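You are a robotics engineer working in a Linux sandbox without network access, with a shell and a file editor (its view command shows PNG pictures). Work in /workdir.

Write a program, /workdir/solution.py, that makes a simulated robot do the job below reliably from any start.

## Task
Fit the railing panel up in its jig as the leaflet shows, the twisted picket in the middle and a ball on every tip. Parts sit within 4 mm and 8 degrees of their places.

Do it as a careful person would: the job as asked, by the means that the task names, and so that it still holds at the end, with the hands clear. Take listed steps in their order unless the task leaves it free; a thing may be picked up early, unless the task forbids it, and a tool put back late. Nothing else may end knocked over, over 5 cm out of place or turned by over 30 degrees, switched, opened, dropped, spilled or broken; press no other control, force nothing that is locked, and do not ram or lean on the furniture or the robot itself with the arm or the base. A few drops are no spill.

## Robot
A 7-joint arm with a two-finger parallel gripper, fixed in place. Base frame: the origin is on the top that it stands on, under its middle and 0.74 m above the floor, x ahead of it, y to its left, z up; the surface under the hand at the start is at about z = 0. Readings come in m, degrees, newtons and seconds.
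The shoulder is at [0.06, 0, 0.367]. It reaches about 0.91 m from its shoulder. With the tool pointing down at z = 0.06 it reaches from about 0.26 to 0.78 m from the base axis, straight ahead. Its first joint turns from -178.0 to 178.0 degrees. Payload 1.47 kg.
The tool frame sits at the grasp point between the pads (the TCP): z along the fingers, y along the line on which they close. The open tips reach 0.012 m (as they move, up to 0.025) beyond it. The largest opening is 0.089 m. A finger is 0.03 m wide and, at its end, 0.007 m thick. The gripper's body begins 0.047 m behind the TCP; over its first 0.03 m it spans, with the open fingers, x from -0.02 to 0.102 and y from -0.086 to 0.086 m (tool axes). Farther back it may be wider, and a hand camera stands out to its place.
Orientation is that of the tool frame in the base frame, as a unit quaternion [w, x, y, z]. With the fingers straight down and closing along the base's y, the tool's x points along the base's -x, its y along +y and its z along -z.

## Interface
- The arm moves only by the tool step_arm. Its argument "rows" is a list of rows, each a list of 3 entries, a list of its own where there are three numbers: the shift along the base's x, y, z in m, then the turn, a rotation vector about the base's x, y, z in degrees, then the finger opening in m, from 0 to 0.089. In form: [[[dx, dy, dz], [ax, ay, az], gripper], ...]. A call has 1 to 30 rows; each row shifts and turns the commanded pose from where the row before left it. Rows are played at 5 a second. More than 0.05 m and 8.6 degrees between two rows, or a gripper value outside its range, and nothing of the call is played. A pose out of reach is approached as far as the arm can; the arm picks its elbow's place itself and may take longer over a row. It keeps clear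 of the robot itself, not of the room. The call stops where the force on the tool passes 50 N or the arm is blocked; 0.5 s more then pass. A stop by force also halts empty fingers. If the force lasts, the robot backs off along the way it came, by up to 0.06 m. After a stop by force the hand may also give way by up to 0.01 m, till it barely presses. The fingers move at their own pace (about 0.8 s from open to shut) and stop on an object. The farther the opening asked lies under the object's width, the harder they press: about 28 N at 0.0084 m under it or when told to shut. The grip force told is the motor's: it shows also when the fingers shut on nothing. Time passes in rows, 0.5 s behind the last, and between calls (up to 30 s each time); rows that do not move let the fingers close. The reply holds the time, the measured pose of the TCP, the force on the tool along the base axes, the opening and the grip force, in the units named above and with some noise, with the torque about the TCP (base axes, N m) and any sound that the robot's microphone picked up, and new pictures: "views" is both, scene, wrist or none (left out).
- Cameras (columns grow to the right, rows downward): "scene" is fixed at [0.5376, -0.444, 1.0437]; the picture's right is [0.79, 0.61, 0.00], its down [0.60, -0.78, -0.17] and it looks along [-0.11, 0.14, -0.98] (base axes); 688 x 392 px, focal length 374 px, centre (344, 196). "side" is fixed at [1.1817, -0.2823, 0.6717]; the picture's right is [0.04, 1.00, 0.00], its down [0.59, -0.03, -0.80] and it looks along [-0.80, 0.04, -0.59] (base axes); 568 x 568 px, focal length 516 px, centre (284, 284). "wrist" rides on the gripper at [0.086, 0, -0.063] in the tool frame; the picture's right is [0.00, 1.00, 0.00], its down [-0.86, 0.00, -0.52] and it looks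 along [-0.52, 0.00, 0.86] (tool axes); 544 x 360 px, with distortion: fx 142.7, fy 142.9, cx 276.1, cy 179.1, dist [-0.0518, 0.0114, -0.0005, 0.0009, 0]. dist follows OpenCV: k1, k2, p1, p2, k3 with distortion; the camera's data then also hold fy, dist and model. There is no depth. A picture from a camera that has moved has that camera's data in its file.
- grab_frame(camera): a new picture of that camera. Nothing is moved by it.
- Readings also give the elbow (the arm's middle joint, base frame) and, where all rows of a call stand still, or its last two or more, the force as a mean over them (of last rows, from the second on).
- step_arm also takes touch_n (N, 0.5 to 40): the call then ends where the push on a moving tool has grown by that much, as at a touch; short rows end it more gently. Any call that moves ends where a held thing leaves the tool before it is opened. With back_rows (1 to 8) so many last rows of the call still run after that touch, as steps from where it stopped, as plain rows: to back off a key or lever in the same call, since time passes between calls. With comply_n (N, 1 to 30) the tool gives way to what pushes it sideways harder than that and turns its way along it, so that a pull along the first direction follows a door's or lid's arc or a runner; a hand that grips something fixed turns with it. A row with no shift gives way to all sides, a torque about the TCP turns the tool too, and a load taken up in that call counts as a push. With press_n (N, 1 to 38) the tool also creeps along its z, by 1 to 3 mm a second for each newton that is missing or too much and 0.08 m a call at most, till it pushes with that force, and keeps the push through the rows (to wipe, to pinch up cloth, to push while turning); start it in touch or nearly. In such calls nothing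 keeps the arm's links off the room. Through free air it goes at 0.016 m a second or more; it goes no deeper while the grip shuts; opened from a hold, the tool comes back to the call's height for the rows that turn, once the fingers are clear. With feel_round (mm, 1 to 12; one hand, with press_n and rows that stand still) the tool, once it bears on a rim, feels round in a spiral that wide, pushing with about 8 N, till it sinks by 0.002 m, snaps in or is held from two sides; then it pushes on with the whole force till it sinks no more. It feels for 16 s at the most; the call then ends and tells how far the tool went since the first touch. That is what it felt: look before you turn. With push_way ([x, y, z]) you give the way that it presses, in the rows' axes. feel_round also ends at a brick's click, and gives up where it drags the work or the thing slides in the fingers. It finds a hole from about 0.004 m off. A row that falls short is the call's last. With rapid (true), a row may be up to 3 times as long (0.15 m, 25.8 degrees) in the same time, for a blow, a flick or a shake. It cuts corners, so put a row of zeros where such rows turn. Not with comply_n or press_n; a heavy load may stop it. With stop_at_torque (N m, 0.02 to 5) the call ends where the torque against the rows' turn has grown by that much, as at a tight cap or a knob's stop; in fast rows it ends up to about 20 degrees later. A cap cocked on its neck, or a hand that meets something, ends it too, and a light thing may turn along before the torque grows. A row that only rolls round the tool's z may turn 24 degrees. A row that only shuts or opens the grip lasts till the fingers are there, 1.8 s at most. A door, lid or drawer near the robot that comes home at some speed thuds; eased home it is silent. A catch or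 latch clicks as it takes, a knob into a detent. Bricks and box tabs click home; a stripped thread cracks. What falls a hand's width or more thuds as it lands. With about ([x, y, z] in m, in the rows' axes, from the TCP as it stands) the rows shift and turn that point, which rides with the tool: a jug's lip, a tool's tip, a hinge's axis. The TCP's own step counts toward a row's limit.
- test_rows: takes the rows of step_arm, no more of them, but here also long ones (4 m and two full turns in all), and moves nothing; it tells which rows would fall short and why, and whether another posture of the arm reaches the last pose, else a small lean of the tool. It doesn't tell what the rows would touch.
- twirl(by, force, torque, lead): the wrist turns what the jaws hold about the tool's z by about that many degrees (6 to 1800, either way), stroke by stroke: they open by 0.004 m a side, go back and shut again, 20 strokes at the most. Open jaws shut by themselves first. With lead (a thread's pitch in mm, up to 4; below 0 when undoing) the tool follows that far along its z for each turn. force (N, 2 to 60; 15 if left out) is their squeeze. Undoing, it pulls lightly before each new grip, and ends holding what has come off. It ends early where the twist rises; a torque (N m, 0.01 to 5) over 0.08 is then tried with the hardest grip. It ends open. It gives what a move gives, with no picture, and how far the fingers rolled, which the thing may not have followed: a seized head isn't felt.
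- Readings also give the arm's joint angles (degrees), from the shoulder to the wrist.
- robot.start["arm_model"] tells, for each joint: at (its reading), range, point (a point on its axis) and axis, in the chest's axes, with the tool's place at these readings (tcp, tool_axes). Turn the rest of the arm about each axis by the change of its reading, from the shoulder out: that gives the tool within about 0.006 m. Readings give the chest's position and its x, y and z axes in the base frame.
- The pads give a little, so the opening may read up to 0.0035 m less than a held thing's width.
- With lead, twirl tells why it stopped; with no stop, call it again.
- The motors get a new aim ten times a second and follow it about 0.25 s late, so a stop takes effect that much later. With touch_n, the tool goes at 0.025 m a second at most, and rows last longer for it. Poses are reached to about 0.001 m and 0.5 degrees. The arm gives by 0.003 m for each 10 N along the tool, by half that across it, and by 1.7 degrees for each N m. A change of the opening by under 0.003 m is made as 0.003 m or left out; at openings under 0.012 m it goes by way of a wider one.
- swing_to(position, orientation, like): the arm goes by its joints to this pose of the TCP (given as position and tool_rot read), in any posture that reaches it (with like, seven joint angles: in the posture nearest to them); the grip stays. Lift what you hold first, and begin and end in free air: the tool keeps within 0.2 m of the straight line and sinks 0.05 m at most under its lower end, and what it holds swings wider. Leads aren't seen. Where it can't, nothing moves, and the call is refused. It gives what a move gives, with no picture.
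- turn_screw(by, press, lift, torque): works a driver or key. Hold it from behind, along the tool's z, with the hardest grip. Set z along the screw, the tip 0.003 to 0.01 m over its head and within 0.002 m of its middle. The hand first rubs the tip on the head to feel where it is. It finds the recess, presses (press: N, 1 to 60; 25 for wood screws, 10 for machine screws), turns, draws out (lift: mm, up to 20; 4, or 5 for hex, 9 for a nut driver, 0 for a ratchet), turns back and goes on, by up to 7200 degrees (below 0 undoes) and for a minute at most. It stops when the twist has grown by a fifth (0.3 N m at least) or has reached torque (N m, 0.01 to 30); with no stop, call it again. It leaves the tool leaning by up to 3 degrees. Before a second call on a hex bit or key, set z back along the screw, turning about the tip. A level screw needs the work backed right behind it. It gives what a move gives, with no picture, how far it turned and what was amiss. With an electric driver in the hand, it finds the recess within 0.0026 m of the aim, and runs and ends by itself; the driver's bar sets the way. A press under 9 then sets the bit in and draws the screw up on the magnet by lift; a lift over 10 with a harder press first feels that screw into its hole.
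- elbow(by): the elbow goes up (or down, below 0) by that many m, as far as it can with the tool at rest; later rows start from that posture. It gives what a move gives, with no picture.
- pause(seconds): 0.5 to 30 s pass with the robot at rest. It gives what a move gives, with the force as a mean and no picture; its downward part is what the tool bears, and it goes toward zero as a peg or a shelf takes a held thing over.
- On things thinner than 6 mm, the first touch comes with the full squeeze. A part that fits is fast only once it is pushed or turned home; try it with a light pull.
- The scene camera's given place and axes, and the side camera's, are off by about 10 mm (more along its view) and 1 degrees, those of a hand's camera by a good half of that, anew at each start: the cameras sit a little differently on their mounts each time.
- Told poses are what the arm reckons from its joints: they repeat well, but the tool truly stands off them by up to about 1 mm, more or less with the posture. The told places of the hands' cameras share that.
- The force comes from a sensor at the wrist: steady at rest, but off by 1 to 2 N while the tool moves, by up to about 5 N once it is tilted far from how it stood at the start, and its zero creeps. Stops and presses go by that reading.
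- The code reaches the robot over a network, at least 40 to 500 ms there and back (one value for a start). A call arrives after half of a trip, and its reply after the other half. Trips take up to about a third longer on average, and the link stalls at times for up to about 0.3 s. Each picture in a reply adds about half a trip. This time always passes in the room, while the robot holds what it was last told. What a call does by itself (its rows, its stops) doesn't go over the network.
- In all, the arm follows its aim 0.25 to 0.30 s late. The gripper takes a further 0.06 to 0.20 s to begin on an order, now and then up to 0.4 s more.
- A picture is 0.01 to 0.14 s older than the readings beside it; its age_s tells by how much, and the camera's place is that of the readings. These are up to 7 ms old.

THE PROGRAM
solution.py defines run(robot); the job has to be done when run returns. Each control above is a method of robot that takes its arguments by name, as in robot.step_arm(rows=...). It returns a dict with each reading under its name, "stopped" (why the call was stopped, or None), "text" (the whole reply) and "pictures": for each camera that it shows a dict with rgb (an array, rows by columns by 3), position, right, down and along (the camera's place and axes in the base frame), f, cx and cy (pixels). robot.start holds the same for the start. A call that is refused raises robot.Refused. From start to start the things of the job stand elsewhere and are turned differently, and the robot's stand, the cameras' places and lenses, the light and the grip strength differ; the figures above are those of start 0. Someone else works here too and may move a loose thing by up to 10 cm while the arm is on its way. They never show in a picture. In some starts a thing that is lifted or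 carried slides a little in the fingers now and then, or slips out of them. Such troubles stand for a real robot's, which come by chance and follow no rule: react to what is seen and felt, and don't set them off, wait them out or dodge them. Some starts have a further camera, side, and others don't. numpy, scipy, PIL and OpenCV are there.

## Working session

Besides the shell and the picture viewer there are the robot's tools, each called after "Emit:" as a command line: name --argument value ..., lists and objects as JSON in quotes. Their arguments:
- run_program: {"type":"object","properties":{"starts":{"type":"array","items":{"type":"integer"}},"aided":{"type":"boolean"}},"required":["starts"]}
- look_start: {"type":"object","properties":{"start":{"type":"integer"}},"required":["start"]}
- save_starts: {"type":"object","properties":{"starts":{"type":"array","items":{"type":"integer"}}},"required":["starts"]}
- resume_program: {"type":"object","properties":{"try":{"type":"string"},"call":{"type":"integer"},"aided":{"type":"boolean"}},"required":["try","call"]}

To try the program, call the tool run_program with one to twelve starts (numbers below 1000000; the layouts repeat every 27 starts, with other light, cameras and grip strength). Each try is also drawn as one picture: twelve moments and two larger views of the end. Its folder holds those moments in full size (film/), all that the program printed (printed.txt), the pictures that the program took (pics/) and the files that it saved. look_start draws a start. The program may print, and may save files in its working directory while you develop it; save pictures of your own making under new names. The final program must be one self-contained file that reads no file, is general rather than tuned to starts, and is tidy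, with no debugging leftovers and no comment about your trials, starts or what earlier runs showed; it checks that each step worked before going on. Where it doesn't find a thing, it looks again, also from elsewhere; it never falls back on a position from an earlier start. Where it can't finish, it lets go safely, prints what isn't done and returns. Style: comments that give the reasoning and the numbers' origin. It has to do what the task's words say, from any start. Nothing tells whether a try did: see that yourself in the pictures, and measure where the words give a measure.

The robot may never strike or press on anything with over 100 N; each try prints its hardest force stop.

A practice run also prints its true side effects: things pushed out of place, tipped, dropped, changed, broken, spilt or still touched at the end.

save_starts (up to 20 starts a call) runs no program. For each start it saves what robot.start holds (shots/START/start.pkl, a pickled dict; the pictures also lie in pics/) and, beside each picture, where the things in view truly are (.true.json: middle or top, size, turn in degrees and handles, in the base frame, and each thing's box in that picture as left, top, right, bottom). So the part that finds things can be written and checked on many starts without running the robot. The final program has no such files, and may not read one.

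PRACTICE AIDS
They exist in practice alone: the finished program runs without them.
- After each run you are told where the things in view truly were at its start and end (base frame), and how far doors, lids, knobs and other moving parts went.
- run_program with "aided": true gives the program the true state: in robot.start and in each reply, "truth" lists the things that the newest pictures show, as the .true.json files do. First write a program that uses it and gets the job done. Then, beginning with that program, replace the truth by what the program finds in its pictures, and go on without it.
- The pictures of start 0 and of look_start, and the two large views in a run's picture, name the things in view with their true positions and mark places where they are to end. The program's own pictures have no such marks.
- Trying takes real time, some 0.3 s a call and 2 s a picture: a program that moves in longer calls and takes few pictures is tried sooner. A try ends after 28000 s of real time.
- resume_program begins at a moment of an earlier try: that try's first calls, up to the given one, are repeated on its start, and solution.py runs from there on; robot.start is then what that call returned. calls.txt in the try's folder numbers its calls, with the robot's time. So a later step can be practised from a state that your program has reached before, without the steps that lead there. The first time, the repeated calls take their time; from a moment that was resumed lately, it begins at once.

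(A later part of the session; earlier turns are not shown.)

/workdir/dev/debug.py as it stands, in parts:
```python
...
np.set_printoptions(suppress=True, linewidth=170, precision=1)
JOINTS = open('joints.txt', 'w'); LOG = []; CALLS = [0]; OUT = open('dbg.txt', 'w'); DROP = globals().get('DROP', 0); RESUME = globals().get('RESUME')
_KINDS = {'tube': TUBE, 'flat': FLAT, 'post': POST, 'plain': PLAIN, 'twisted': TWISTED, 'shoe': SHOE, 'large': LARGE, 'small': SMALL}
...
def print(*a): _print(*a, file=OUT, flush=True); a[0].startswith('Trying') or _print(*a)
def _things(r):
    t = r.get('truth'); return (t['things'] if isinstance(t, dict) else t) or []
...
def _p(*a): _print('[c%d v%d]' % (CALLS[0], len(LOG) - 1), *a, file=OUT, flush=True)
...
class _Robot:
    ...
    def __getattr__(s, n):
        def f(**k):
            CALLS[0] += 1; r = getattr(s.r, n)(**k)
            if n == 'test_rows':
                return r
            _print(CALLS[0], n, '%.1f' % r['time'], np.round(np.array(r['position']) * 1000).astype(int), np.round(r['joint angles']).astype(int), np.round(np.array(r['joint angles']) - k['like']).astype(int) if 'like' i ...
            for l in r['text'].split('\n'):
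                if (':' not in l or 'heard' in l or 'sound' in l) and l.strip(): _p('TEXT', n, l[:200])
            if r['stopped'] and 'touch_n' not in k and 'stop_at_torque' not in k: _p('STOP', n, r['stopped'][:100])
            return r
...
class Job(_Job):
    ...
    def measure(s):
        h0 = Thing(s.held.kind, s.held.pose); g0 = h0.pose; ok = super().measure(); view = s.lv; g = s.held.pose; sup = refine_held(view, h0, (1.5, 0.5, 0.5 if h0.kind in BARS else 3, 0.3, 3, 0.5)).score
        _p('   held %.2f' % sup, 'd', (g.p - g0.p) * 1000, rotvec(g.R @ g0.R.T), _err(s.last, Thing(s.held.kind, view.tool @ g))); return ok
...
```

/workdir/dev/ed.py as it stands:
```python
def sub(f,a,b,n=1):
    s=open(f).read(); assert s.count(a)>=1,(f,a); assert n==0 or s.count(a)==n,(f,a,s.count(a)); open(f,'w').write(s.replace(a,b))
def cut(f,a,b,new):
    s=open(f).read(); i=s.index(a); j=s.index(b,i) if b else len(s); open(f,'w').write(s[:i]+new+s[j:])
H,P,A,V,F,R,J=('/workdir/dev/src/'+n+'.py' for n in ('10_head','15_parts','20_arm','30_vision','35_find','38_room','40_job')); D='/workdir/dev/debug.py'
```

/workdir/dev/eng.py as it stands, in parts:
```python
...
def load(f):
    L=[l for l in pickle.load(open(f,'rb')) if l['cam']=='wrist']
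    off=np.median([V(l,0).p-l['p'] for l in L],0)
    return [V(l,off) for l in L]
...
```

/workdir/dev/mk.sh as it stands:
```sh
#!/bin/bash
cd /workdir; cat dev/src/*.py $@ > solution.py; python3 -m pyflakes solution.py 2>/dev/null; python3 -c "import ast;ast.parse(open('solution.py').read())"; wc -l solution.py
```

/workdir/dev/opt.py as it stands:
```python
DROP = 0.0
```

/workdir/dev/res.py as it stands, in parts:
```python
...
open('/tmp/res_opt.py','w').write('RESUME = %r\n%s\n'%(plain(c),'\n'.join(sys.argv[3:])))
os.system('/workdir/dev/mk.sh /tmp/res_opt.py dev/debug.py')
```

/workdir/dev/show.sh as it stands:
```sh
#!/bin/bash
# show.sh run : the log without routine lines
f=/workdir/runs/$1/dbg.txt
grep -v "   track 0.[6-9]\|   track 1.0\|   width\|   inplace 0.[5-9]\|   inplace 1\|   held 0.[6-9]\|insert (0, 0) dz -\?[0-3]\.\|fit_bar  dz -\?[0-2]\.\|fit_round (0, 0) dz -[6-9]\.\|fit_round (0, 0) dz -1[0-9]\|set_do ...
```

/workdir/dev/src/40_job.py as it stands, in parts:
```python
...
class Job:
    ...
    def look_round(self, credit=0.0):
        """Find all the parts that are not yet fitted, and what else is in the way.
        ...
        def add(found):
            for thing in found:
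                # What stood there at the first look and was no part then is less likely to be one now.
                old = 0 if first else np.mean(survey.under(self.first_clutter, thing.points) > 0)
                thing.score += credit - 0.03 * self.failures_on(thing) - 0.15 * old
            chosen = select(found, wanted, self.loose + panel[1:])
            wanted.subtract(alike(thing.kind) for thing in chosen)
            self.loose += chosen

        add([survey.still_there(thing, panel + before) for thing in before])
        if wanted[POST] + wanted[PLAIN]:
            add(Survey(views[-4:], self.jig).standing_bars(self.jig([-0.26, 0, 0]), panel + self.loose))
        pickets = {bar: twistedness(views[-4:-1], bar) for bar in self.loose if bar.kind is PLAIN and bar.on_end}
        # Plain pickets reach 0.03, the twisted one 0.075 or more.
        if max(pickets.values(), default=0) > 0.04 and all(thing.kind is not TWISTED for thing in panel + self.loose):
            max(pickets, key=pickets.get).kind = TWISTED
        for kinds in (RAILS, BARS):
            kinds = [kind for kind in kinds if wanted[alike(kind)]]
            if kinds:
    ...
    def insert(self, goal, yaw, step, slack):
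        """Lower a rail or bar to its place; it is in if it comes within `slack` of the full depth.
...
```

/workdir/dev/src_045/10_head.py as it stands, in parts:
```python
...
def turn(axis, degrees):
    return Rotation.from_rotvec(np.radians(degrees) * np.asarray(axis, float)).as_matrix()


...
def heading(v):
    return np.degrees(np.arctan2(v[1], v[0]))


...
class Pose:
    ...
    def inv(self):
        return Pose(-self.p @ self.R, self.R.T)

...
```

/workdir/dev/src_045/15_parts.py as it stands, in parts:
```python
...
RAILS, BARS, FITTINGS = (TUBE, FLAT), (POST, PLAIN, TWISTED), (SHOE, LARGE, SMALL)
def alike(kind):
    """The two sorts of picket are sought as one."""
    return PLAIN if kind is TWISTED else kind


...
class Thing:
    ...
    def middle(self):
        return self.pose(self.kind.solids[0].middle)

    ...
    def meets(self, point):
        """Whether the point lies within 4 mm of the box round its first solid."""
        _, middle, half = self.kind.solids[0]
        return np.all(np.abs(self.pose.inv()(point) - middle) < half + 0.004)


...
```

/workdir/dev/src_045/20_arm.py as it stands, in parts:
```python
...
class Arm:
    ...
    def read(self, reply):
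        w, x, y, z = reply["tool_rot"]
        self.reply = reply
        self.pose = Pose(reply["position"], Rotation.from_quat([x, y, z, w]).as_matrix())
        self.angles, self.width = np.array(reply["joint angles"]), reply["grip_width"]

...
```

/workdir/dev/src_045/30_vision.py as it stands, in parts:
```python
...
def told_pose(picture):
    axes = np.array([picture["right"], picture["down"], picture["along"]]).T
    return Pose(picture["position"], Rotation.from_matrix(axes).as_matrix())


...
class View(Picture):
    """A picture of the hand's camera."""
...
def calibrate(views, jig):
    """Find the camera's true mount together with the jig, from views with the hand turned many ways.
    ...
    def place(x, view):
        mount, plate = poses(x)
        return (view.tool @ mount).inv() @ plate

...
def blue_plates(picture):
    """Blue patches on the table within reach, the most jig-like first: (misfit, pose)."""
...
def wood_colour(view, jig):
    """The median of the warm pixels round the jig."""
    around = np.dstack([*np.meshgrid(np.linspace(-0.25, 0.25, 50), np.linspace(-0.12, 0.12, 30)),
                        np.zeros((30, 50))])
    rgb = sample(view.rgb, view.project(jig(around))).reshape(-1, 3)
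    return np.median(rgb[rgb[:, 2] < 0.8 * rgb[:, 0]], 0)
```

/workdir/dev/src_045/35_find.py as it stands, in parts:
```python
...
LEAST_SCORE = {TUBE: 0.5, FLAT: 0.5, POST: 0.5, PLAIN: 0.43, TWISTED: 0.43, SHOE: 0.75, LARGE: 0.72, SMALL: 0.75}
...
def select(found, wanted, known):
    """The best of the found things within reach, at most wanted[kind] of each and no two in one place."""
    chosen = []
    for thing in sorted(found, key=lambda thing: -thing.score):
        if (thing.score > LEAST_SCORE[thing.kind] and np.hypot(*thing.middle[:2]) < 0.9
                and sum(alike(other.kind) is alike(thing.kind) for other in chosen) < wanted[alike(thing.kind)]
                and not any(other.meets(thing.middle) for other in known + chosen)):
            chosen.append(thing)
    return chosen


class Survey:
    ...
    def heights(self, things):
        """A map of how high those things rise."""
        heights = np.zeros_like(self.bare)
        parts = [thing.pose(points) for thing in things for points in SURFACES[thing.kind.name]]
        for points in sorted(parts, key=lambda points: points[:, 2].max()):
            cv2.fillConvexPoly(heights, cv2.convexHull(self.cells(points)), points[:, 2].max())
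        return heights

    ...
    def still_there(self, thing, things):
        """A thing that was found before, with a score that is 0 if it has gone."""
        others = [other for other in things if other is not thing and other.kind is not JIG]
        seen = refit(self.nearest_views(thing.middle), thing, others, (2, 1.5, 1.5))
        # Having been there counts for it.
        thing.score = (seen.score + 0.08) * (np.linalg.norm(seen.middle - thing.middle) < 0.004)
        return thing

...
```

Emit:
run_program --starts '[228,229,230,231,232,233]'

```text
start 228: the program ran to its end; ended at 1047 s after 578 calls; force stops 0; side effects: none; picture: runs/048_start228/film.png
truly, at the start (base frame, m): punched tube rail middle [0.393, -0.342, 0.01], turned 0.0 degrees; punched flat rail middle [0.432, -0.428, 0.016], turned 4.0 degrees; end post middle [0.17, -0.374, 0.098], turned 0.0 degrees; end post middle [0.17, -0.324, 0.098], turned 0.0 degrees; plain picket middle [0.17, -0.274, 0.094], turned 0.0 degrees; twisted picket middle [0.17, -0.224, 0.094], turned 0.0 degrees; plain picket middle [0.17, -0.174, 0.094], turned 0.0 degrees; cast picket shoe middle [0.67, -0.39, 0.012], turned 9.0 degrees; cast picket shoe middle [0.662, -0.33, 0.012], turned 3.0 degrees; large ball finial middle [0.602, -0.35, 0.026], turned 3.0 degrees; small ball finial middle [0.647, -0.189, 0.02], turned 26.0 degrees; small ball finial middle [0.655, -0.255, 0.02], turned 7.0 degrees; small ball finial middle [0.707, -0.177, 0.02], turned -24.0 degrees; large ball finial middle [0.752, -0.291, 0.026], turned 19.0 degrees; leaflet middle [0.437, 0.056, 0.133], turned 4.0 degrees
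truly, at the end (base frame, m): punched tube rail middle [0.43, -0.264, 0.018], turned 0.0 degrees; punched flat rail middle [0.43, -0.264, 0.172], turned 0.0 degrees; end post middle [0.3, -0.264, 0.098], turned 2.0 degrees; end post middle [0.56, -0.264, 0.098], turned 2.0 degrees; plain picket middle [0.495, -0.264, 0.098], turned 2.0 degrees; twisted picket middle [0.43, -0.264, 0.098], turned 2.0 degrees; plain picket middle [0.365, -0.264, 0.098], turned 2.0 degrees; cast picket shoe middle [0.365, -0.264, 0.04], turned -87.0 degrees; cast picket shoe middle [0.495, -0.264, 0.04], turned -88.0 degrees; large ball finial middle [0.3, -0.264, 0.202], turned -88.0 degrees; small ball finial middle [0.43, -0.264, 0.196], turned -178.0 degrees; small ball finial middle [0.365, -0.264, 0.196], turned -178.0 degrees; small ball finial middle [0.495, -0.264, 0.196], turned -88.0 degrees; large ball finial middle [0.56, -0.265, 0.202], turned -89.0 degrees; leaflet middle [0.437, 0.056, 0.133], turned 4.0 degrees
Trying again: stopped in row 4: the held thing left the tool; the commanded pose is now the measured one
Trying again: stopped in row 7: the held thing left the tool; the commanded pose is now the measured one
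The panel is fitted up.

start 229: the program ran to its end; ended at 910 s after 438 calls; force stops 0; side effects: none; picture: runs/048_start229/film.png
truly, at the start (base frame, m): punched tube rail middle [0.394, -0.339, 0.01], turned -1.0 degrees; punched flat rail middle [0.433, -0.46, 0.016], turned 7.0 degrees; end post middle [0.17, -0.374, 0.098], turned 0.0 degrees; end post middle [0.17, -0.324, 0.098], turned 0.0 degrees; plain picket middle [0.17, -0.274, 0.094], turned 0.0 degrees; twisted picket middle [0.17, -0.224, 0.094], turned 0.0 degrees; plain picket middle [0.17, -0.174, 0.094], turned 0.0 degrees; cast picket shoe middle [0.61, -0.395, 0.012], turned -22.0 degrees; cast picket shoe middle [0.718, -0.402, 0.012], turned -38.0 degrees; large ball finial middle [0.671, -0.319, 0.026], turned 27.0 degrees; small ball finial middle [0.541, -0.151, 0.02], turned -23.0 degrees; small ball finial middle [0.679, -0.115, 0.02], turned -12.0 degrees; small ball finial middle [0.755, -0.248, 0.02], turned 10.0 degrees; large ball finial middle [0.641, -0.176, 0.026], turned -22.0 degrees; leaflet middle [0.514, 0.117, 0.133], turned -6.0 degrees
truly, at the end (base frame, m): punched tube rail middle [0.43, -0.264, 0.018], turned 0.0 degrees; punched flat rail middle [0.43, -0.264, 0.172], turned 0.0 degrees; end post middle [0.3, -0.264, 0.098], turned 3.0 degrees; end post middle [0.56, -0.264, 0.098], turned 3.0 degrees; plain picket middle [0.495, -0.264, 0.098], turned 3.0 degrees; twisted picket middle [0.43, -0.264, 0.098], turned 3.0 degrees; plain picket middle [0.365, -0.264, 0.098], turned 2.0 degrees; cast picket shoe middle [0.365, -0.264, 0.04], turned -89.0 degrees; cast picket shoe middle [0.495, -0.264, 0.04], turned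 -90.0 degrees; large ball finial middle [0.56, -0.264, 0.202], turned -89.0 degrees; small ball finial middle [0.365, -0.264, 0.196], turned -89.0 degrees; small ball finial middle [0.43, -0.264, 0.196], turned -88.0 degrees; small ball finial middle [0.495, -0.264, 0.196], turned -87.0 degrees; large ball finial middle [0.3, -0.264, 0.202], turned -88.0 degrees
Trying again: stopped in row 4: the held thing left the tool; the commanded pose is now the measured one
The panel is fitted up.

start 230: the program ran to its end; ended at 409 s after 170 calls; force stops 0; side effects: none; picture: runs/048_start230/film.png
truly, at the start (base frame, m): punched tube rail middle [0.466, -0.395, 0.01], turned -6.0 degrees; punched flat rail middle [0.342, -0.471, 0.011], turned -4.0 degrees; end post middle [0.17, -0.374, 0.098], turned 0.0 degrees; end post middle [0.17, -0.324, 0.098], turned 0.0 degrees; plain picket middle [0.17, -0.274, 0.094], turned 0.0 degrees; twisted picket middle [0.17, -0.224, 0.094], turned 0.0 degrees; plain picket middle [0.17, -0.174, 0.094], turned 0.0 degrees; cast picket shoe middle [0.667, -0.395, 0.012], turned -30.0 degrees; cast picket shoe middle [0.799, -0.272, 0.012], turned 5.0 degrees; large ball finial middle [0.651, -0.302, 0.026], turned 6.0 degrees; small ball finial middle [0.561, -0.114, 0.02], turned 13.0 degrees; small ball finial middle [0.63, -0.128, 0.02], turned 7.0 degrees; small ball finial middle [0.726, -0.206, 0.02], turned -31.0 degrees; large ball finial middle [0.735, -0.294, 0.026], turned -25.0 degrees
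truly, at the end (base frame, m): punched tube rail middle [0.466, -0.395, 0.01], turned -6.0 degrees; punched flat rail middle [0.342, -0.471, 0.011], turned -4.0 degrees; end post middle [0.17, -0.374, 0.098], turned 0.0 degrees; end post middle [0.17, -0.324, 0.098], turned 0.0 degrees; plain picket middle [0.17, -0.274, 0.094], turned 0.0 degrees; twisted picket middle [0.17, -0.224, 0.094], turned 0.0 degrees; plain picket middle [0.17, -0.174, 0.094], turned 0.0 degrees; cast picket shoe middle [0.667, -0.395, 0.012], turned -30.0 degrees; cast picket shoe middle [0.799, -0.272, 0.012], turned 5.0 degrees; large ball finial middle [0.651, -0.302, 0.026], turned 6.0 degrees; small ball finial middle [0.561, -0.114, 0.02], turned 13.0 degrees; small ball finial middle [0.63, -0.128, 0.02], turned 7.0 degrees; small ball finial middle [0.726, -0.206, 0.02], turned -31.0 degrees; large ball finial middle [0.735, -0.294, 0.026], turned -25.0 degrees
Trying again: the tube rail is not where it was
Not fitted: tube rail, end post, end post, plain picket, twisted picket, plain picket, shoe, shoe, flat rail, large ball, large ball, small ball, small ball, small ball

start 231: the program ran to its end; ended at 993 s after 511 calls; force stops 0; side effects: none; picture: runs/048_start231/film.png
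truly, at the start (base frame, m): punched tube rail middle [0.419, -0.362, 0.01], turned 4.0 degrees; punched flat rail middle [0.405, -0.486, 0.004], turned 3.0 degrees; end post middle [0.17, -0.374, 0.098], turned 0.0 degrees; end post middle [0.17, -0.324, 0.098], turned 0.0 degrees; plain picket middle [0.17, -0.274, 0.094], turned 0.0 degrees; twisted picket middle [0.17, -0.224, 0.094], turned 0.0 degrees; plain picket middle [0.17, -0.174, 0.094], turned 0.0 degrees; cast picket shoe middle [0.677, -0.395, 0.012], turned 17.0 degrees; cast picket shoe middle [0.755, -0.344, 0.012], turned -12.0 degrees; large ball finial middle [0.671, -0.322, 0.026], turned -6.0 degrees; small ball finial middle [0.6, -0.333, 0.02], turned 6.0 degrees; small ball finial middle [0.597, -0.14, 0.02], turned -33.0 degrees; small ball finial middle [0.667, -0.267, 0.02], turned -8.0 degrees; large ball finial middle [0.731, -0.287, 0.026], turned 2.0 degrees; leaflet middle [0.465, 0.125, 0.133], turned -14.0 degrees
truly, at the end (base frame, m): punched tube rail middle [0.43, -0.264, 0.018], turned 0.0 degrees; punched flat rail middle [0.43, -0.264, 0.172], turned 0.0 degrees; end post middle [0.3, -0.264, 0.098], turned 3.0 degrees; end post middle [0.56, -0.264, 0.098], turned 3.0 degrees; plain picket middle [0.495, -0.264, 0.098], turned 2.0 degrees; twisted picket middle [0.43, -0.264, 0.098], turned 3.0 degrees; plain picket middle [0.365, -0.264, 0.098], turned 3.0 degrees; cast picket shoe middle [0.365, -0.264, 0.04], turned -87.0 degrees; cast picket shoe middle [0.495, -0.264, 0.04], turned -89.0 degrees; large ball finial middle [0.3, -0.265, 0.202], turned -88.0 degrees; small ball finial middle [0.495, -0.264, 0.196], turned -88.0 degrees; small ball finial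 middle [0.43, -0.264, 0.196], turned 3.0 degrees; small ball finial middle [0.365, -0.265, 0.196], turned -87.0 degrees; large ball finial middle [0.56, -0.264, 0.202], turned -88.0 degrees
Trying again: the held thing left the tool; the commanded pose is now the measured one
The panel is fitted up.

start 232: the program ran to its end; ended at 1006 s after 537 calls; force stops 0; side effects: none; picture: runs/048_start232/film.png
truly, at the start (base frame, m): punched tube rail middle [0.437, -0.366, 0.01], turned 5.0 degrees; punched flat rail middle [0.51, -0.473, 0.011], turned 8.0 degrees; end post middle [0.17, -0.374, 0.098], turned 0.0 degrees; end post middle [0.17, -0.324, 0.098], turned 0.0 degrees; plain picket middle [0.17, -0.274, 0.094], turned 0.0 degrees; twisted picket middle [0.17, -0.224, 0.094], turned 0.0 degrees; plain picket middle [0.17, -0.174, 0.094], turned 0.0 degrees; cast picket shoe middle [0.657, -0.263, 0.012], turned 28.0 degrees; cast picket shoe middle [0.729, -0.462, 0.012], turned 22.0 degrees; large ball finial middle [0.666, -0.326, 0.026], turned 2.0 degrees; small ball finial middle [0.586, -0.126, 0.02], turned 30.0 degrees; small ball finial middle [0.753, -0.129, 0.02], turned 19.0 degrees; small ball finial middle [0.634, -0.128, 0.02], turned -32.0 degrees; large ball finial middle [0.725, -0.318, 0.026], turned 32.0 degrees; leaflet middle [0.489, 0.12, 0.133], turned -4.0 degrees
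truly, at the end (base frame, m): punched tube rail middle [0.429, -0.264, 0.018], turned 0.0 degrees; punched flat rail middle [0.43, -0.264, 0.172], turned -180.0 degrees; end post middle [0.3, -0.264, 0.098], turned 3.0 degrees; end post middle [0.56, -0.264, 0.098], turned 3.0 degrees; plain picket middle [0.495, -0.264, 0.098], turned 2.0 degrees; twisted picket middle [0.429, -0.264, 0.098], turned 2.0 degrees; plain picket middle [0.365, -0.264, 0.098], turned 2.0 degrees; cast picket shoe middle [0.495, -0.264, 0.04], turned -88.0 degrees; cast picket shoe middle [0.365, -0.264, 0.04], turned -91.0 degrees; large ball finial middle [0.299, -0.265, 0.202], turned -87.0 degrees; small ball finial middle [0.365, -0.264, 0.196], turned -88.0 degrees; small ball finial middle [0.495, -0.264, 0.196], turned -88.0 degrees; small ball finial middle [0.43, -0.264, 0.196], turned -88.0 degrees; large ball finial middle [0.56, -0.264, 0.202], turned 93.0 degrees
Trying again: the held thing left the tool; the commanded pose is now the measured one
Trying again: the held thing left the tool; the commanded pose is now the measured one
The panel is fitted up.

start 233: the program ran to its end; ended at 873 s after 422 calls; force stops 0; side effects: none; picture: runs/048_start233/film.png
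truly, at the start (base frame, m): punched tube rail middle [0.379, -0.368, 0.01], turned -7.0 degrees; punched flat rail middle [0.433, -0.434, 0.016], turned -1.0 degrees; end post middle [0.17, -0.374, 0.098], turned 0.0 degrees; end post middle [0.17, -0.324, 0.098], turned 0.0 degrees; plain picket middle [0.17, -0.274, 0.094], turned 0.0 degrees; twisted picket middle [0.17, -0.224, 0.094], turned 0.0 degrees; plain picket middle [0.17, -0.174, 0.094], turned 0.0 degrees; cast picket shoe middle [0.715, -0.265, 0.012], turned 7.0 degrees; cast picket shoe middle [0.741, -0.336, 0.012], turned 11.0 degrees; large ball finial middle [0.596, -0.369, 0.026], turned 9.0 degrees; small ball finial middle [0.556, -0.19, 0.02], turned 15.0 degrees; small ball finial middle [0.672, -0.317, 0.02], turned -21.0 degrees; small ball finial middle [0.672, -0.193, 0.02], turned 10.0 degrees; large ball finial middle [0.666, -0.433, 0.026], turned 35.0 degrees; leaflet middle [0.483, 0.042, 0.133], turned -11.0 degrees
truly, at the end (base frame, m): punched tube rail middle [0.43, -0.264, 0.018], turned 0.0 degrees; punched flat rail middle [0.43, -0.264, 0.172], turned 0.0 degrees; end post middle [0.3, -0.264, 0.098], turned 2.0 degrees; end post middle [0.56, -0.264, 0.098], turned 3.0 degrees; plain picket middle [0.495, -0.264, 0.098], turned 2.0 degrees; twisted picket middle [0.43, -0.264, 0.098], turned 2.0 degrees; plain picket middle [0.365, -0.264, 0.098], turned 2.0 degrees; cast picket shoe middle [0.365, -0.264, 0.04], turned -86.0 degrees; cast picket shoe middle [0.495, -0.264, 0.04], turned -90.0 degrees; large ball finial middle [0.3, -0.264, 0.202], turned -88.0 degrees; small ball finial middle [0.365, -0.264, 0.196], turned -88.0 degrees; small ball finial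 middle [0.495, -0.264, 0.196], turned 2.0 degrees; small ball finial middle [0.43, -0.264, 0.196], turned -88.0 degrees; large ball finial middle [0.56, -0.265, 0.202], turned 2.0 degrees; leaflet middle [0.483, 0.042, 0.133], turned -11.0 degrees
The panel is fitted up.
```

View /workdir/runs/048_start230/film.png

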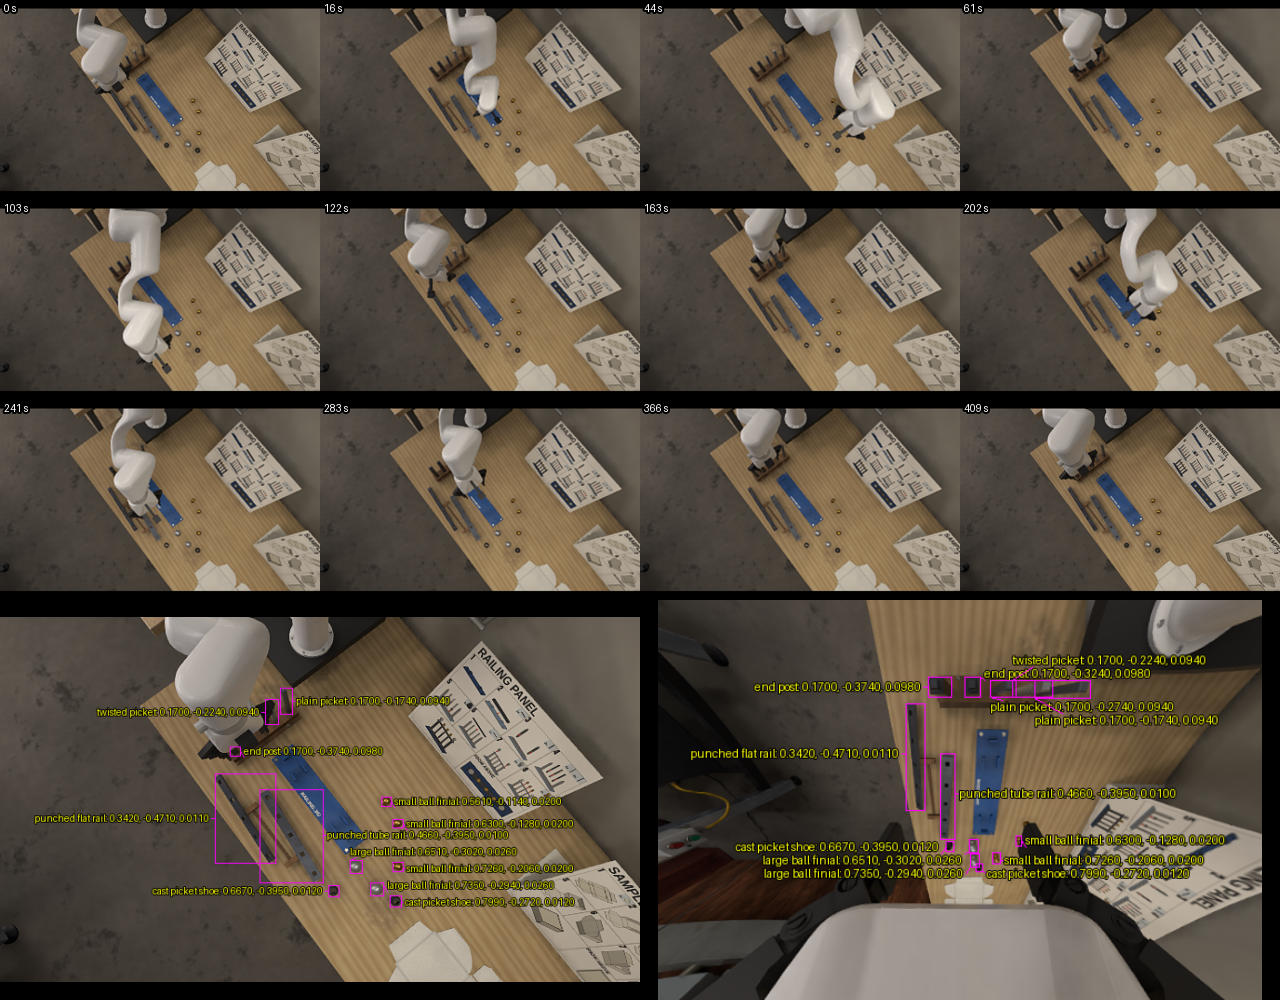

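```bash
cd /workdir; ls runs/048_start230/pics | grep wrist.png | tr '\n' ' '; cat dev/lib.py; cat dev/mont.py
```

```text
000_wrist.png 003_wrist.png 006_wrist.png 010_wrist.png 013_wrist.png 015_wrist.png 018_wrist.png 022_wrist.png 024_wrist.png 027_wrist.png 031_wrist.png 034_wrist.png 037_wrist.png 040_wrist.png 042_wrist.png 047_wrist.png 050_wrist.png 053_wrist.png 055_wrist.png 059_wrist.png 062_wrist.png 065_wrist.png 067_wrist.png 071_wrist.png 073_wrist.png 076_wrist.png 080_wrist.png 083_wrist.png 086_wrist.png 088_wrist.png 090_wrist.png 094_wrist.png 096_wrist.png 099_wrist.png 102_wrist.png 106_wrist.png 108_wrist.png 110_wrist.png 113_wrist.png 118_wrist.png 122_wrist.png 125_wrist.png 127_wrist.png 129_wrist.png 133_wrist.png 135_wrist.png 137_wrist.png 139_wrist.png 144_wrist.png 146_wrist.png 148_wrist.png 151_wrist.png 155_wrist.png 157_wrist.png 159_wrist.png 161_wrist.png 165_wrist.png 167_wrist.png 169_wrist.png 172_wrist.png 176_wrist.png 178_wrist.png 180_wrist.png 182_wrist.png 186_wrist.png 188_wrist.png 190_wrist.png 192_wrist.png 195_wrist.png 198_wrist.png 200_wrist.png 202_wrist.png import glob,pickle,sys,time
sys.path.insert(0,'/workdir/dev')
from mont import mont,save
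for f in sorted(glob.glob('/workdir/dev/src/*.py')): exec(compile(open(f).read(),f,'exec'))
np.set_printoptions(suppress=True,linewidth=170,precision=1)
KINDS={'tube':TUBE,'flat':FLAT,'post':POST,'plain':PLAIN,'twisted':TWISTED,'shoe':SHOE,'large':LARGE,'small':SMALL}
def truth(l):
    out=[]
    for t in l['truth']:
        for k,K in KINDS.items():
            if k in t['name']:
                c=np.array(t['centre'],float)
                if K in(SHOE,LARGE,SMALL) and t['tilt']<20: c[2]-=t['size'][2]/2
                th=Thing(K,Pose(c,turn(EZ,t['yaw']))); th.t=t; out.append(th)
    return out
def loadrun(run,cal=True):
    L=pickle.load(open(f'/workdir/runs/{run}/log.pkl','rb')); eye=Eye(Pose(L[0]['p'],L[0]['R']),L[0]['pic'])
    mk=lambda l: View(eye,l['pic'],l['p'],l['g'])
    v=mk(L[0]); jig=blue_plates(v)[0][1]; eye.wood=wood_colour(v,jig); j0=jig
    if cal: jig,s=calibrate([mk(l) for l in L if l['tag'] in('survey','cal')][:11],jig); print(run,'jig',j0.p*1000,jig.p*1000,'%.2f'%heading(jig.R[:,0]),'mount',(eye.mount.p-eye.told.p)*1000,rotvec(eye.mount.R@eye.told.R.T)*10,'sup %.2f'%s)
    return L,mk,eye,jig
def draw(v,things,sc=3,held=False,box=None,r=2):
    im=cv2.resize(np.clip(v.data['rgb']*(170/v.eye.wood.max())*(0.6+0.4*v.clear[...,None]),0,255).astype(np.uint8),None,fx=sc,fy=sc,interpolation=cv2.INTER_CUBIC); al=[]
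    for t in things:
        P,uv,n=silhouette(v,t.kind,(v.eye.mount if held else v.camera).inv()@t.pose); al.append(uv)
        for a in uv: cv2.circle(im,tuple(((a+.5)*sc-.5).round().astype(int)),1,(0,255,0),-1)
    if box=='auto':
        c=np.clip(v.pixels((v.eye.mount if held else v.camera).inv()(things[0].middle)),40,[500,320]).astype(int); box=(c[0]-40,c[1]-40,c[0]+40,c[1]+40)
    return im[box[1]*sc:box[3]*sc,box[0]*sc:box[2]*sc] if box else im
RUNS=['018_start1','018_start9','021_start20','021_start12','021_start5','021_start23']
def loadjob(run):
    L=pickle.load(open(f'/workdir/runs/{run}/log.pkl','rb')); c=pickle.load(open(f'/workdir/runs/{run}/cal.pkl','rb'))
    eye=Eye(Pose(L[0]['p'],L[0]['R']),L[0]['pic']); eye.mount=Pose(*c['mount']); eye.wood=c['wood']
    return L,(lambda l: View(eye,l['pic'],l['p'],l['g'])),eye,Pose(*c['jig'])
BYNAME={k.name:k for k in KINDS.values()}
def tracked(l): n,p,R=l['thing']; return Thing(BYNAME[n],Pose(p,R))
import sys,pickle,cv2,numpy as np
def mont(ims,cols,scale=1,labels=None):
    out=[]
    for k,i in enumerate(ims):
        i=cv2.resize(np.ascontiguousarray(i),None,fx=scale,fy=scale,interpolation=cv2.INTER_CUBIC)
        if labels: cv2.putText(i,str(labels[k]),(5,20),0,0.6,(255,255,0),2)
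        out.append(i)
    h=max(i.shape[0] for i in out); w=max(i.shape[1] for i in out)
    out=[np.pad(i,((0,h-i.shape[0]),(0,w-i.shape[1]),(0,0))) for i in out]
    while len(out)%cols: out.append(np.zeros_like(out[0]))
    return np.vstack([np.hstack(out[i:i+cols]) for i in range(0,len(out),cols)])
def save(n,i): cv2.imwrite(n,np.ascontiguousarray(i[...,::-1]))
if __name__=='__main__':
    L=pickle.load(open(sys.argv[1],'rb')); idx=eval(sys.argv[2])
    save(sys.argv[5] if len(sys.argv)>5 else 'v/a.png',mont([L[i]['pic']['rgb'] for i in idx],int(sys.argv[3]),float(sys.argv[4]),[f"{i} {L[i]['tag']}" for i in idx]))
```

```bash
cd /workdir/dev; export OMP_NUM_THREADS=1; cat > fin.py <<'E'
# load a final-build run from its saved pictures
from lib import *
import json
class Rb:
    start=pickle.load(open('/workdir/shots/0/start.pkl','rb'))
ps=lambda p:'%s y%.0f l%.0f'%(np.round(p.p*1000).astype(int),(heading(p.R[:,1])-90)%360,np.degrees(np.arcsin(p.R[2,0]))) if p else None
def d(t): return '%s%s%s %.2f' % (t.kind.name[:5], np.round(t.middle * 1000).astype(int), '' if t.upright else '(z%.2f h%.0f)' % (t.pose.R[2, 2],heading(t.axis)), t.score)
def loadfin(run):
    fs=sorted(glob.glob(f'/workdir/runs/{run}/pics/*_wrist.json'),key=lambda f:int(f.split('/')[-1].split('_')[0])); num=[int(f.split('/')[-1].split('_')[0]) for f in fs]
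    J=Job(Rb); eye=J.eye
    def mk(i,g=.089):
        p=json.load(open(fs[i])); p['rgb']=cv2.imread(fs[i][:-5]+'.png')[...,::-1].copy(); return View(eye,p,(told_pose(p)@eye.told.inv()).p,g)
    k=int(num[0]==0); v=mk(k); J.jig=blue_plates(v)[0][1]; vs=[mk(i) for i in range(k+1,k+6)]; eye.wood=wood_colour(vs[0],J.jig); J.jig,s=calibrate(vs,J.jig); J.jig_views=vs
    J.arm.rise=lambda *a:None
    def rnd(i,credit=0):
        J.look_from=lambda *a:[mk(j) for j in range(i,i+8)]; J.look_round(credit)
    return J,mk,num,rnd,k+6
E
cat > t62.py <<'E'
from fin import *
J,mk,num,rnd,i0=loadfin('048_start230'); print(J.jig.p,J.eye.wood,len(num))
for i in range(i0-1,i0+22): print(i,num[i],ps(mk(i).tool))
import builtins
_fl=fit_long
def spy(views,kind,middle,axis,others):
    t=_fl(views,kind,middle,axis,others); print('      cand',np.round(middle*1000),'%.0f'%heading(axis),'->',d(t)); return t
import lib; lib.__dict__['fit_long']=spy
rnd(i0); print('; '.join(map(d,J.loose)))
E
python3 t62.py
```

```text
[ 0.4 -0.3 -0. ] [140.5 112.6  78.9] 72
6 18 [ 376 -267   80] y0 l0
7 22 [ 430 -306  278] y180 l20
8 24 [ 601 -185  278] y180 l25
9 27 [ 600 -385  278] y180 l25
10 31 [ 670 -205  278] y90 l20
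11 34 [ 389 -245  278] y90 l20
12 37 [ 231 -296  258] y180 l0
13 40 [ 231 -326  258] y135 l-0
14 42 [ 240 -294  258] y0 l0
15 47 [ 470 -346  297] y180 l20
16 50 [ 640 -226  297] y180 l25
17 53 [ 640 -426  297] y180 l25
18 55 [ 709 -245  297] y90 l20
19 59 [ 430 -285  297] y90 l20
20 62 [ 271 -335  277] y180 l0
21 65 [ 270 -366  277] y135 l0
22 67 [ 279 -334  277] y0 l0
23 71 [ 410 -276  277] y180 l20
24 73 [ 581 -155  277] y180 l25
25 76 [ 580 -356  277] y180 l25
26 80 [ 649 -176  277] y90 l20
27 83 [ 369 -215  277] y90 l20
28 86 [ 211 -265  257] y180 l0
      cand [ 466. -397.   27.] 174 -> tube [ 466 -395   10] 0.66
      cand [ 466. -397.   27.] 174 -> flat [ 466 -395   15] 0.73
      cand [ 340. -471.    7.] 177 -> tube [ 349 -467   17](z0.49 h176) 0.44
      cand [ 340. -471.    7.] 177 -> flat [ 343 -470   11](z0.79 h176) 0.68
      cand [ 466. -393.    7.] 174 -> tube [ 466 -395   10] 0.66
      cand [ 466. -393.    7.] 174 -> flat [ 466 -396   13] 0.71
      cand [ 344. -465.   23.] 177 -> tube [ 349 -467   17](z0.49 h176) 0.46
      cand [ 344. -465.   23.] 177 -> flat [ 343 -470   11](z0.79 h176) 0.68
      cand [ 348. -465.   23.] 177 -> tube [ 349 -467   17](z0.49 h176) 0.44
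      cand [ 348. -465.   23.] 177 -> flat [ 343 -470   11](z0.79 h176) 0.68
      cand [ 464. -393.    7.] 174 -> tube [ 466 -395   10] 0.66
      cand [ 464. -393.    7.] 174 -> flat [ 466 -396   13] 0.71
      cand [ 462. -231.   23.] -0 -> tube [ 461 -223   10] 0.14
      cand [ 462. -231.   23.] -0 -> flat [ 460 -228    4] 0.18
plain[ 171 -274   92] 0.86; end p[ 171 -374   95] 0.80; end p[ 170 -324   95] 0.79; plain[ 171 -175   92] 0.69; twist[ 170 -224   92] 0.66; flat [ 466 -395   15] 0.73; shoe[ 668 -396    8] 1.00; shoe[ 799 -272    7] 1.00; small[ 726 -207   25] 0.98; small[ 630 -129   26] 0.98; small[ 560 -114   26] 0.96; large[ 650 -303   32] 0.96; large[ 735 -295   31] 0.93
```

```bash
cd /workdir/dev; export OMP_NUM_THREADS=1; python3 - <<'E'
import sys
sys.path.insert(0,'/workdir/dev')
from ed import *
sub(F,'''    """The best of the found things within reach, at most wanted[kind] of each and no two in one place."""
    chosen = []
    for thing in sorted(found, key=lambda thing: -thing.score):
        if (thing.score > LEAST_SCORE[thing.kind] and np.hypot(*thing.middle[:2]) < 0.9
                and sum(alike(other.kind) is alike(thing.kind) for other in chosen) < wanted[alike(thing.kind)]
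                and not any(other.meets(thing.middle) for other in known + chosen)):
            chosen.append(thing)
    return chosen
''','''    """The best set of found things within reach, at most wanted[kind] of each and no two in one place.

    One place may fit two kinds, as the tube does a raised flat rail: so each thing has the first pick in turn.
    """
    found = [thing for thing in sorted(found, key=lambda thing: -thing.score)
             if thing.score > LEAST_SCORE[thing.kind] and np.hypot(*thing.middle[:2]) < 0.9]

    def led_by(first):
        chosen = []
        for thing in (first, *found):
            if (sum(alike(other.kind) is alike(thing.kind) for other in chosen) < wanted[alike(thing.kind)]
                    and not any(other.meets(thing.middle) or thing.meets(other.middle) for other in known + chosen)):
                chosen.append(thing)
        return chosen

    # By the squares, two doubtful things do not outweigh one that is sure.
    return max(map(led_by, found), key=lambda chosen: sum(thing.score ** 2 for thing in chosen), default=[])
''')
sub(J,'''        add([survey.still_there(thing, panel + before) for thing in before])
''','''        # While both rails are loose, one may have been taken for the other: they are told apart anew.
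        add([survey.still_there(thing, panel + before) for thing in before if self.fitted or thing.kind not in RAILS])
''')
E
cat > t63.py <<'E'
# first look of every saved run: margins between the two rails
from fin import *
import lib,os
_fl=fit_long; C=[]
def spy(views,kind,middle,axis,others):
    t=_fl(views,kind,middle,axis,others); C.append(t); return t
lib.__dict__['fit_long']=spy
runs=[r for r in sorted(os.listdir('/workdir/runs')) if r[:3]>='037'][int(sys.argv[1])::2]
for run in runs:
    try:
        J,mk,num,rnd,i0=loadfin(run); C.clear(); rnd(i0)
    except Exception as e: print(run,'skip',repr(e)[:60]); continue
    out=[]
    for t in sorted((t for t in J.loose if t.kind in RAILS),key=lambda t:t.kind.name):
        riv=max([c.score for c in C if c.kind is not t.kind and np.linalg.norm((c.middle-t.middle)[:2])<.02],default=0)
        out.append('%s riv %.2f'%(d(t),riv))
    print(run,'L%d'%(int(run[9:])%27),len(J.loose),' | '.join(out),flush=True)
E
nproc; (python3 t63.py 0 > /tmp/a0.txt 2>&1 &); timeout 570 python3 t63.py 1 > /tmp/a1.txt 2>&1; sort /tmp/a0.txt /tmp/a1.txt | sed 's/  */ /g'
```

```text
1
037_start55 L1 14 flat [ 429 -446 17] 0.81 riv 0.57 | tube [ 414 -354 10] 0.76 riv 0.71
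037_start58 L4 14 flat [ 464 -453 15] 0.82 riv 0.63 | tube [ 451 -366 10] 0.70 riv 0.63
037_start59 L5 14 flat [ 389 -479 4] 0.87 riv 0.55 | tube [ 409 -356 10] 0.78 riv 0.75
037_start60 L6 14 flat [ 302 -432 14] 0.74 riv 0.51 | tube [ 403 -365 11] 0.72 riv 0.60
037_start61 L7 14 flat [ 511 -455 15] 0.80 riv 0.54 | tube [ 384 -353 10] 0.83 riv 0.69
037_start62 L8 14 flat [ 434 -431 17] 0.84 riv 0.68 | tube [ 437 -369 11] 0.83 riv 0.72
037_start65 L11 14 flat [ 387 -451 13] 0.83 riv 0.58 | tube [ 403 -365 10] 0.90 riv 0.77
037_start66 L12 14 flat [ 433 -428 16] 0.84 riv 0.70 | tube [ 394 -342 10] 0.83 riv 0.74
038_start56 L2 14 flat [ 463 -485 4] 0.89 riv 0.51 | tube [ 435 -348 10] 0.84 riv 0.79
038_start67 L13 14 flat [ 435 -460 16] 0.78 riv 0.58 | tube [ 396 -340 10] 0.80 riv 0.74
038_start69 L15 14 flat [ 408 -486 4] 0.90 riv 0.60 | tube [ 421 -362 11] 0.89 riv 0.72
038_start70 L16 14 flat [ 511 -471 11](z0.79 h8) 0.64 riv 0.48 | tube [ 438 -364 10] 0.81 riv 0.78
038_start71 L17 14 flat [ 433 -434 15] 0.78 riv 0.66 | tube [ 378 -368 11] 0.82 riv 0.73
038_start72 L18 14 flat [ 434 -456 17] 0.80 riv 0.64 | tube [ 420 -375 10] 0.78 riv 0.67
038_start73 L19 14 flat [ 393 -451 15] 0.80 riv 0.66 | tube [ 402 -361 10] 0.81 riv 0.77
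038_start74 L20 14 flat [ 432 -405 4] 0.84 riv 0.57 | tube [ 456 -367 10] 0.73 riv 0.74
038_start75 L21 14 flat [ 430 -420 15] 0.92 riv 0.67 | tube [ 425 -350 10] 0.81 riv 0.70
038_start79 L25 14 flat [ 547 -444 16] 0.90 riv 0.59 | tube [ 465 -367 10] 0.80 riv 0.74
038_start80 L26 14 flat [ 397 -477 4] 0.91 riv 0.60 | tube [ 409 -349 10] 0.87 riv 0.67
039_start101 L20 14 flat [ 432 -402 4] 0.81 riv 0.52 | tube [ 456 -365 10] 0.72 riv 0.73
039_start102 L21 14 flat [ 428 -418 16] 0.87 riv 0.67 | tube [ 423 -347 10] 0.78 riv 0.72
039_start103 L22 14 flat [ 512 -446 15] 0.79 riv 0.64 | tube [ 421 -348 10] 0.81 riv 0.74
039_start83 L2 14 flat [ 465 -485 4] 0.96 riv 0.53 | tube [ 436 -348 10] 0.87 riv 0.79
039_start95 L14 14 flat [ 342 -473 11](z0.78 h176) 0.67 riv 0.41 | tube [ 465 -398 9] 0.70 riv 0.65
039_start97 L16 14 flat [ 511 -470 13](z0.00 h8) 0.73 riv 0.43 | tube [ 439 -366 10] 0.75 riv 0.66
040_start103 L22 8 flat [ 512 -446 15] 0.72 riv 0.57
041_start110 L2 14 flat [ 465 -487 4] 0.93 riv 0.56 | tube [ 435 -350 10] 0.79 riv 0.73
041_start111 L3 14 flat [ 348 -472 9](z0.83 h175) 0.64 riv 0.49 | tube [ 387 -377 10] 0.77 riv 0.71
041_start122 L14 14 flat [ 342 -471 11](z0.81 h176) 0.67 riv 0.45 | tube [ 465 -394 10] 0.75 riv 0.74
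041_start124 L16 14 flat [ 511 -473 11](z0.79 h8) 0.72 riv 0.41 | tube [ 438 -366 10] 0.77 riv 0.71
041_start129 L21 14 flat [ 429 -419 15] 0.86 riv 0.66 | tube [ 424 -348 10] 0.73 riv 0.65
041_start130 L22 14 flat [ 510 -447 15] 0.82 riv 0.67 | tube [ 419 -348 10] 0.80 riv 0.74
042_start128 L20 14 flat [ 433 -403 4] 0.85 riv 0.52 | tube [ 457 -365 10] 0.71 riv 0.70
042_start131 L23 14 flat [ 519 -424 16] 0.86 riv 0.60 | tube [ 468 -341 10] 0.79 riv 0.68
042_start138 L3 14 flat [ 346 -470 11](z0.77 h176) 0.71 riv 0.43 | tube [ 386 -376 10] 0.86 riv 0.77
042_start149 L14 14 flat [ 343 -471 9](z0.87 h176) 0.72 riv 0.47 | tube [ 467 -394 10] 0.76 riv 0.73
```

```bash
cd /workdir/dev; export OMP_NUM_THREADS=1; pkill -f t63.py; sed -i "s/r\[:3\]>='037'\]\[int(sys.argv\[1\])::2\]/r[:3]>=sys.argv[1]]/" t63.py; timeout 575 python3 t63.py 043 2>&1 | sed 's/  */ /g'
```

```text
043_start162 L0 14 flat [ 393 -469 12] 0.73 riv 0.64 | tube [ 419 -365 10] 0.80 riv 0.67
043_start163 L1 14 flat [ 430 -448 18] 0.82 riv 0.65 | tube [ 414 -356 11] 0.89 riv 0.77
043_start166 L4 14 flat [ 467 -455 16] 0.86 riv 0.70 | tube [ 454 -369 10] 0.76 riv 0.72
043_start171 L9 14 flat [ 506 -461 15] 0.84 riv 0.52 | tube [ 394 -358 10] 0.77 riv 0.70
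043_start172 L10 14 flat [ 471 -424 16] 0.83 riv 0.59 | tube [ 427 -348 10] 0.85 riv 0.76
043_start186 L24 14 flat [453 397 14] 0.83 riv 0.67 | tube [343 429 10] 0.85 riv 0.73
044_start165 L3 14 flat [ 347 -472 10](z0.84 h175) 0.71 riv 0.46 | tube [ 386 -378 10] 0.78 riv 0.76
044_start167 L5 14 flat [ 391 -479 4] 0.89 riv 0.60 | tube [ 411 -356 10] 0.76 riv 0.71
044_start168 L6 14 flat [ 306 -433 14] 0.88 riv 0.57 | tube [ 407 -364 10] 0.83 riv 0.82
044_start176 L14 14 flat [ 342 -469 11](z0.80 h176) 0.71 riv 0.51 | tube [ 465 -393 10] 0.78 riv 0.74
044_start181 L19 14 flat [ 393 -451 16] 0.87 riv 0.73 | tube [ 402 -362 10] 0.86 riv 0.78
044_start185 L23 14 flat [ 517 -424 15] 0.89 riv 0.58 | tube [ 466 -341 10] 0.82 riv 0.77
045_start165 L3 14 flat [ 386 -376 25] 0.75 riv 0.80 | tube [ 386 -378 10] 0.80 riv 0.75
045_start169 L7 14 flat [ 511 -455 18] 0.85 riv 0.60 | tube [ 385 -353 12] 0.87 riv 0.75
045_start176 L14 14 flat [ 342 -470 11](z0.81 h176) 0.72 riv 0.51 | tube [ 465 -394 10] 0.79 riv 0.75
045_start178 L16 14 flat [ 509 -473 13](z0.00 h8) 0.74 riv 0.59 | tube [ 437 -367 10] 0.79 riv 0.68
045_start184 L22 14 flat [ 512 -446 15] 0.83 riv 0.65 | tube [ 421 -347 10] 0.79 riv 0.70
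045_start203 L14 14 flat [ 341 -472 11](z0.81 h176) 0.68 riv 0.55 | tube [ 464 -395 10] 0.81 riv 0.77
```

```bash
cd /workdir/dev; export OMP_NUM_THREADS=1; python3 - <<'E'
import sys
sys.path.insert(0,'/workdir/dev')
from ed import *
sub(F,'''             if thing.score > LEAST_SCORE[thing.kind] and np.hypot(*thing.middle[:2]) < 0.9]

    def led_by(first):
        chosen = []
        for thing in (first, *found):
            if (sum(alike(other.kind) is alike(thing.kind) for other in chosen) < wanted[alike(thing.kind)]
                    and not any(other.meets(thing.middle) or thing.meets(other.middle) for other in known + chosen)):
                chosen.append(thing)
''','''             if thing.score > LEAST_SCORE[thing.kind] and np.hypot(*thing.middle[:2]) < 0.9
             and not any(other.meets(thing.middle) for other in known)]

    def clash(a, b):  # One right over the other is the same thing, seen at two heights.
        return a.meets(b.middle) or b.meets(a.middle) or np.linalg.norm((a.middle - b.middle)[:2]) < 0.01

    def led_by(first):
        chosen = []
        for thing in (first, *found):
            if (sum(alike(other.kind) is alike(thing.kind) for other in chosen) < wanted[alike(thing.kind)]
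                    and not any(clash(other, thing) for other in chosen)):
                chosen.append(thing)
''')
E
sed -i "s/if r\[:3\]>=sys.argv\[1\]\]/if r[:3]>=sys.argv[1] or r=='045_start165']/" t63.py; timeout 578 python3 t63.py 046 2>&1 | sed 's/  */ /g'
```

```text
045_start165 L3 14 flat [ 346 -472 9](z0.84 h175) 0.72 riv 0.44 | tube [ 386 -378 10] 0.80 riv 0.75
046_start216 L0 14 flat [ 391 -469 13] 0.72 riv 0.62 | tube [ 418 -363 10] 0.71 riv 0.64
046_start217 L1 14 flat [ 428 -446 16] 0.85 riv 0.71 | tube [ 413 -354 11] 0.90 riv 0.79
046_start218 L2 14 flat [ 464 -485 4] 0.88 riv 0.51 | tube [ 434 -348 10] 0.79 riv 0.73
046_start219 L3 14 flat [ 347 -470 10](z0.85 h176) 0.68 riv 0.44 | tube [ 387 -376 10] 0.76 riv 0.73
046_start220 L4 14 flat [ 465 -453 17] 0.85 riv 0.73 | tube [ 453 -366 10] 0.82 riv 0.75
046_start221 L5 14 flat [ 391 -480 4] 0.90 riv 0.56 | tube [ 411 -357 10] 0.82 riv 0.77
047_start222 L6 14 flat [ 305 -432 14] 0.86 riv 0.55 | tube [ 406 -363 10] 0.87 riv 0.77
047_start223 L7 14 flat [ 513 -455 14] 0.77 riv 0.55 | tube [ 386 -353 10] 0.81 riv 0.72
047_start224 L8 14 flat [ 433 -431 15] 0.83 riv 0.57 | tube [ 436 -368 10] 0.72 riv 0.68
047_start225 L9 14 flat [ 504 -461 15] 0.88 riv 0.53 | tube [ 393 -358 10] 0.83 riv 0.76
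047_start226 L10 14 flat [ 471 -422 16] 0.82 riv 0.58 | tube [ 427 -346 10] 0.74 riv 0.66
047_start227 L11 14 flat [ 386 -450 14] 0.87 riv 0.65 | tube [ 402 -364 10] 0.85 riv 0.78
048_start228 L12 14 flat [ 432 -429 16] 0.82 riv 0.63 | tube [ 393 -343 10] 0.80 riv 0.74
048_start229 L13 14 flat [ 433 -460 16] 0.84 riv 0.69 | tube [ 394 -340 10] 0.85 riv 0.75
048_start230 L14 14 flat [ 343 -470 11](z0.79 h176) 0.68 riv 0.46 | tube [ 466 -395 10] 0.66 riv 0.73
048_start231 L15 14 flat [ 405 -484 4] 0.88 riv 0.58 | tube [ 419 -361 10] 0.80 riv 0.74
048_start232 L16 14 flat [ 510 -472 13](z0.00 h8) 0.69 riv 0.43 | tube [ 438 -366 10] 0.71 riv 0.65
048_start233 L17 14 flat [ 434 -433 16] 0.82 riv 0.66 | tube [ 379 -366 10] 0.82 riv 0.74
```

```bash
cd /workdir; python3 - <<'E'
p='dev/debug.py'; s=open(p).read()
s=s.replace("""            for l in r['text'].split('\\n'):""","""            for t in _things(r):
                if 'leaflet' in t['name']:
                    c = np.array(t['centre']) * 1000
                    if not LEAF or np.abs(c - LEAF[-1]).max() > 0.9: LEAF.append(c); _p('LEAFLET', c, t['yaw'])
            for l in r['text'].split('\\n'):""")
s=s.replace("LOG = []; CALLS","LEAF = []; LOG = []; CALLS")
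s=s.replace("'g%.1f' % (r['grip_width'] * 1000), file","'g%.1f' % (r['grip_width'] * 1000), 'F', np.array(r['wrist_force']), file")
s=s.replace("(1.5, 0.5, 0.5 if h0.kind in BARS else 3, 0.3, 3, 0.5)","(1.5, 0.5, 3 if h0.kind in FITTINGS else 1 if h0.kind in RAILS else 0.5, 0.3, 3, 0.5)")
open(p,'w').write(s)
E
dev/mk.sh dev/opt.py dev/debug.py; cat dev/s.sh
```

```text
2029 solution.py
#!/bin/bash
/workdir/dev/show.sh $1 ${3:-170} | grep -v "fit_round (0, 0) dz -[4-6][0-9]\|track 0.[45]\|NOT IN PLACE\|heard: thud" | uniq | head -${2:-40}
```

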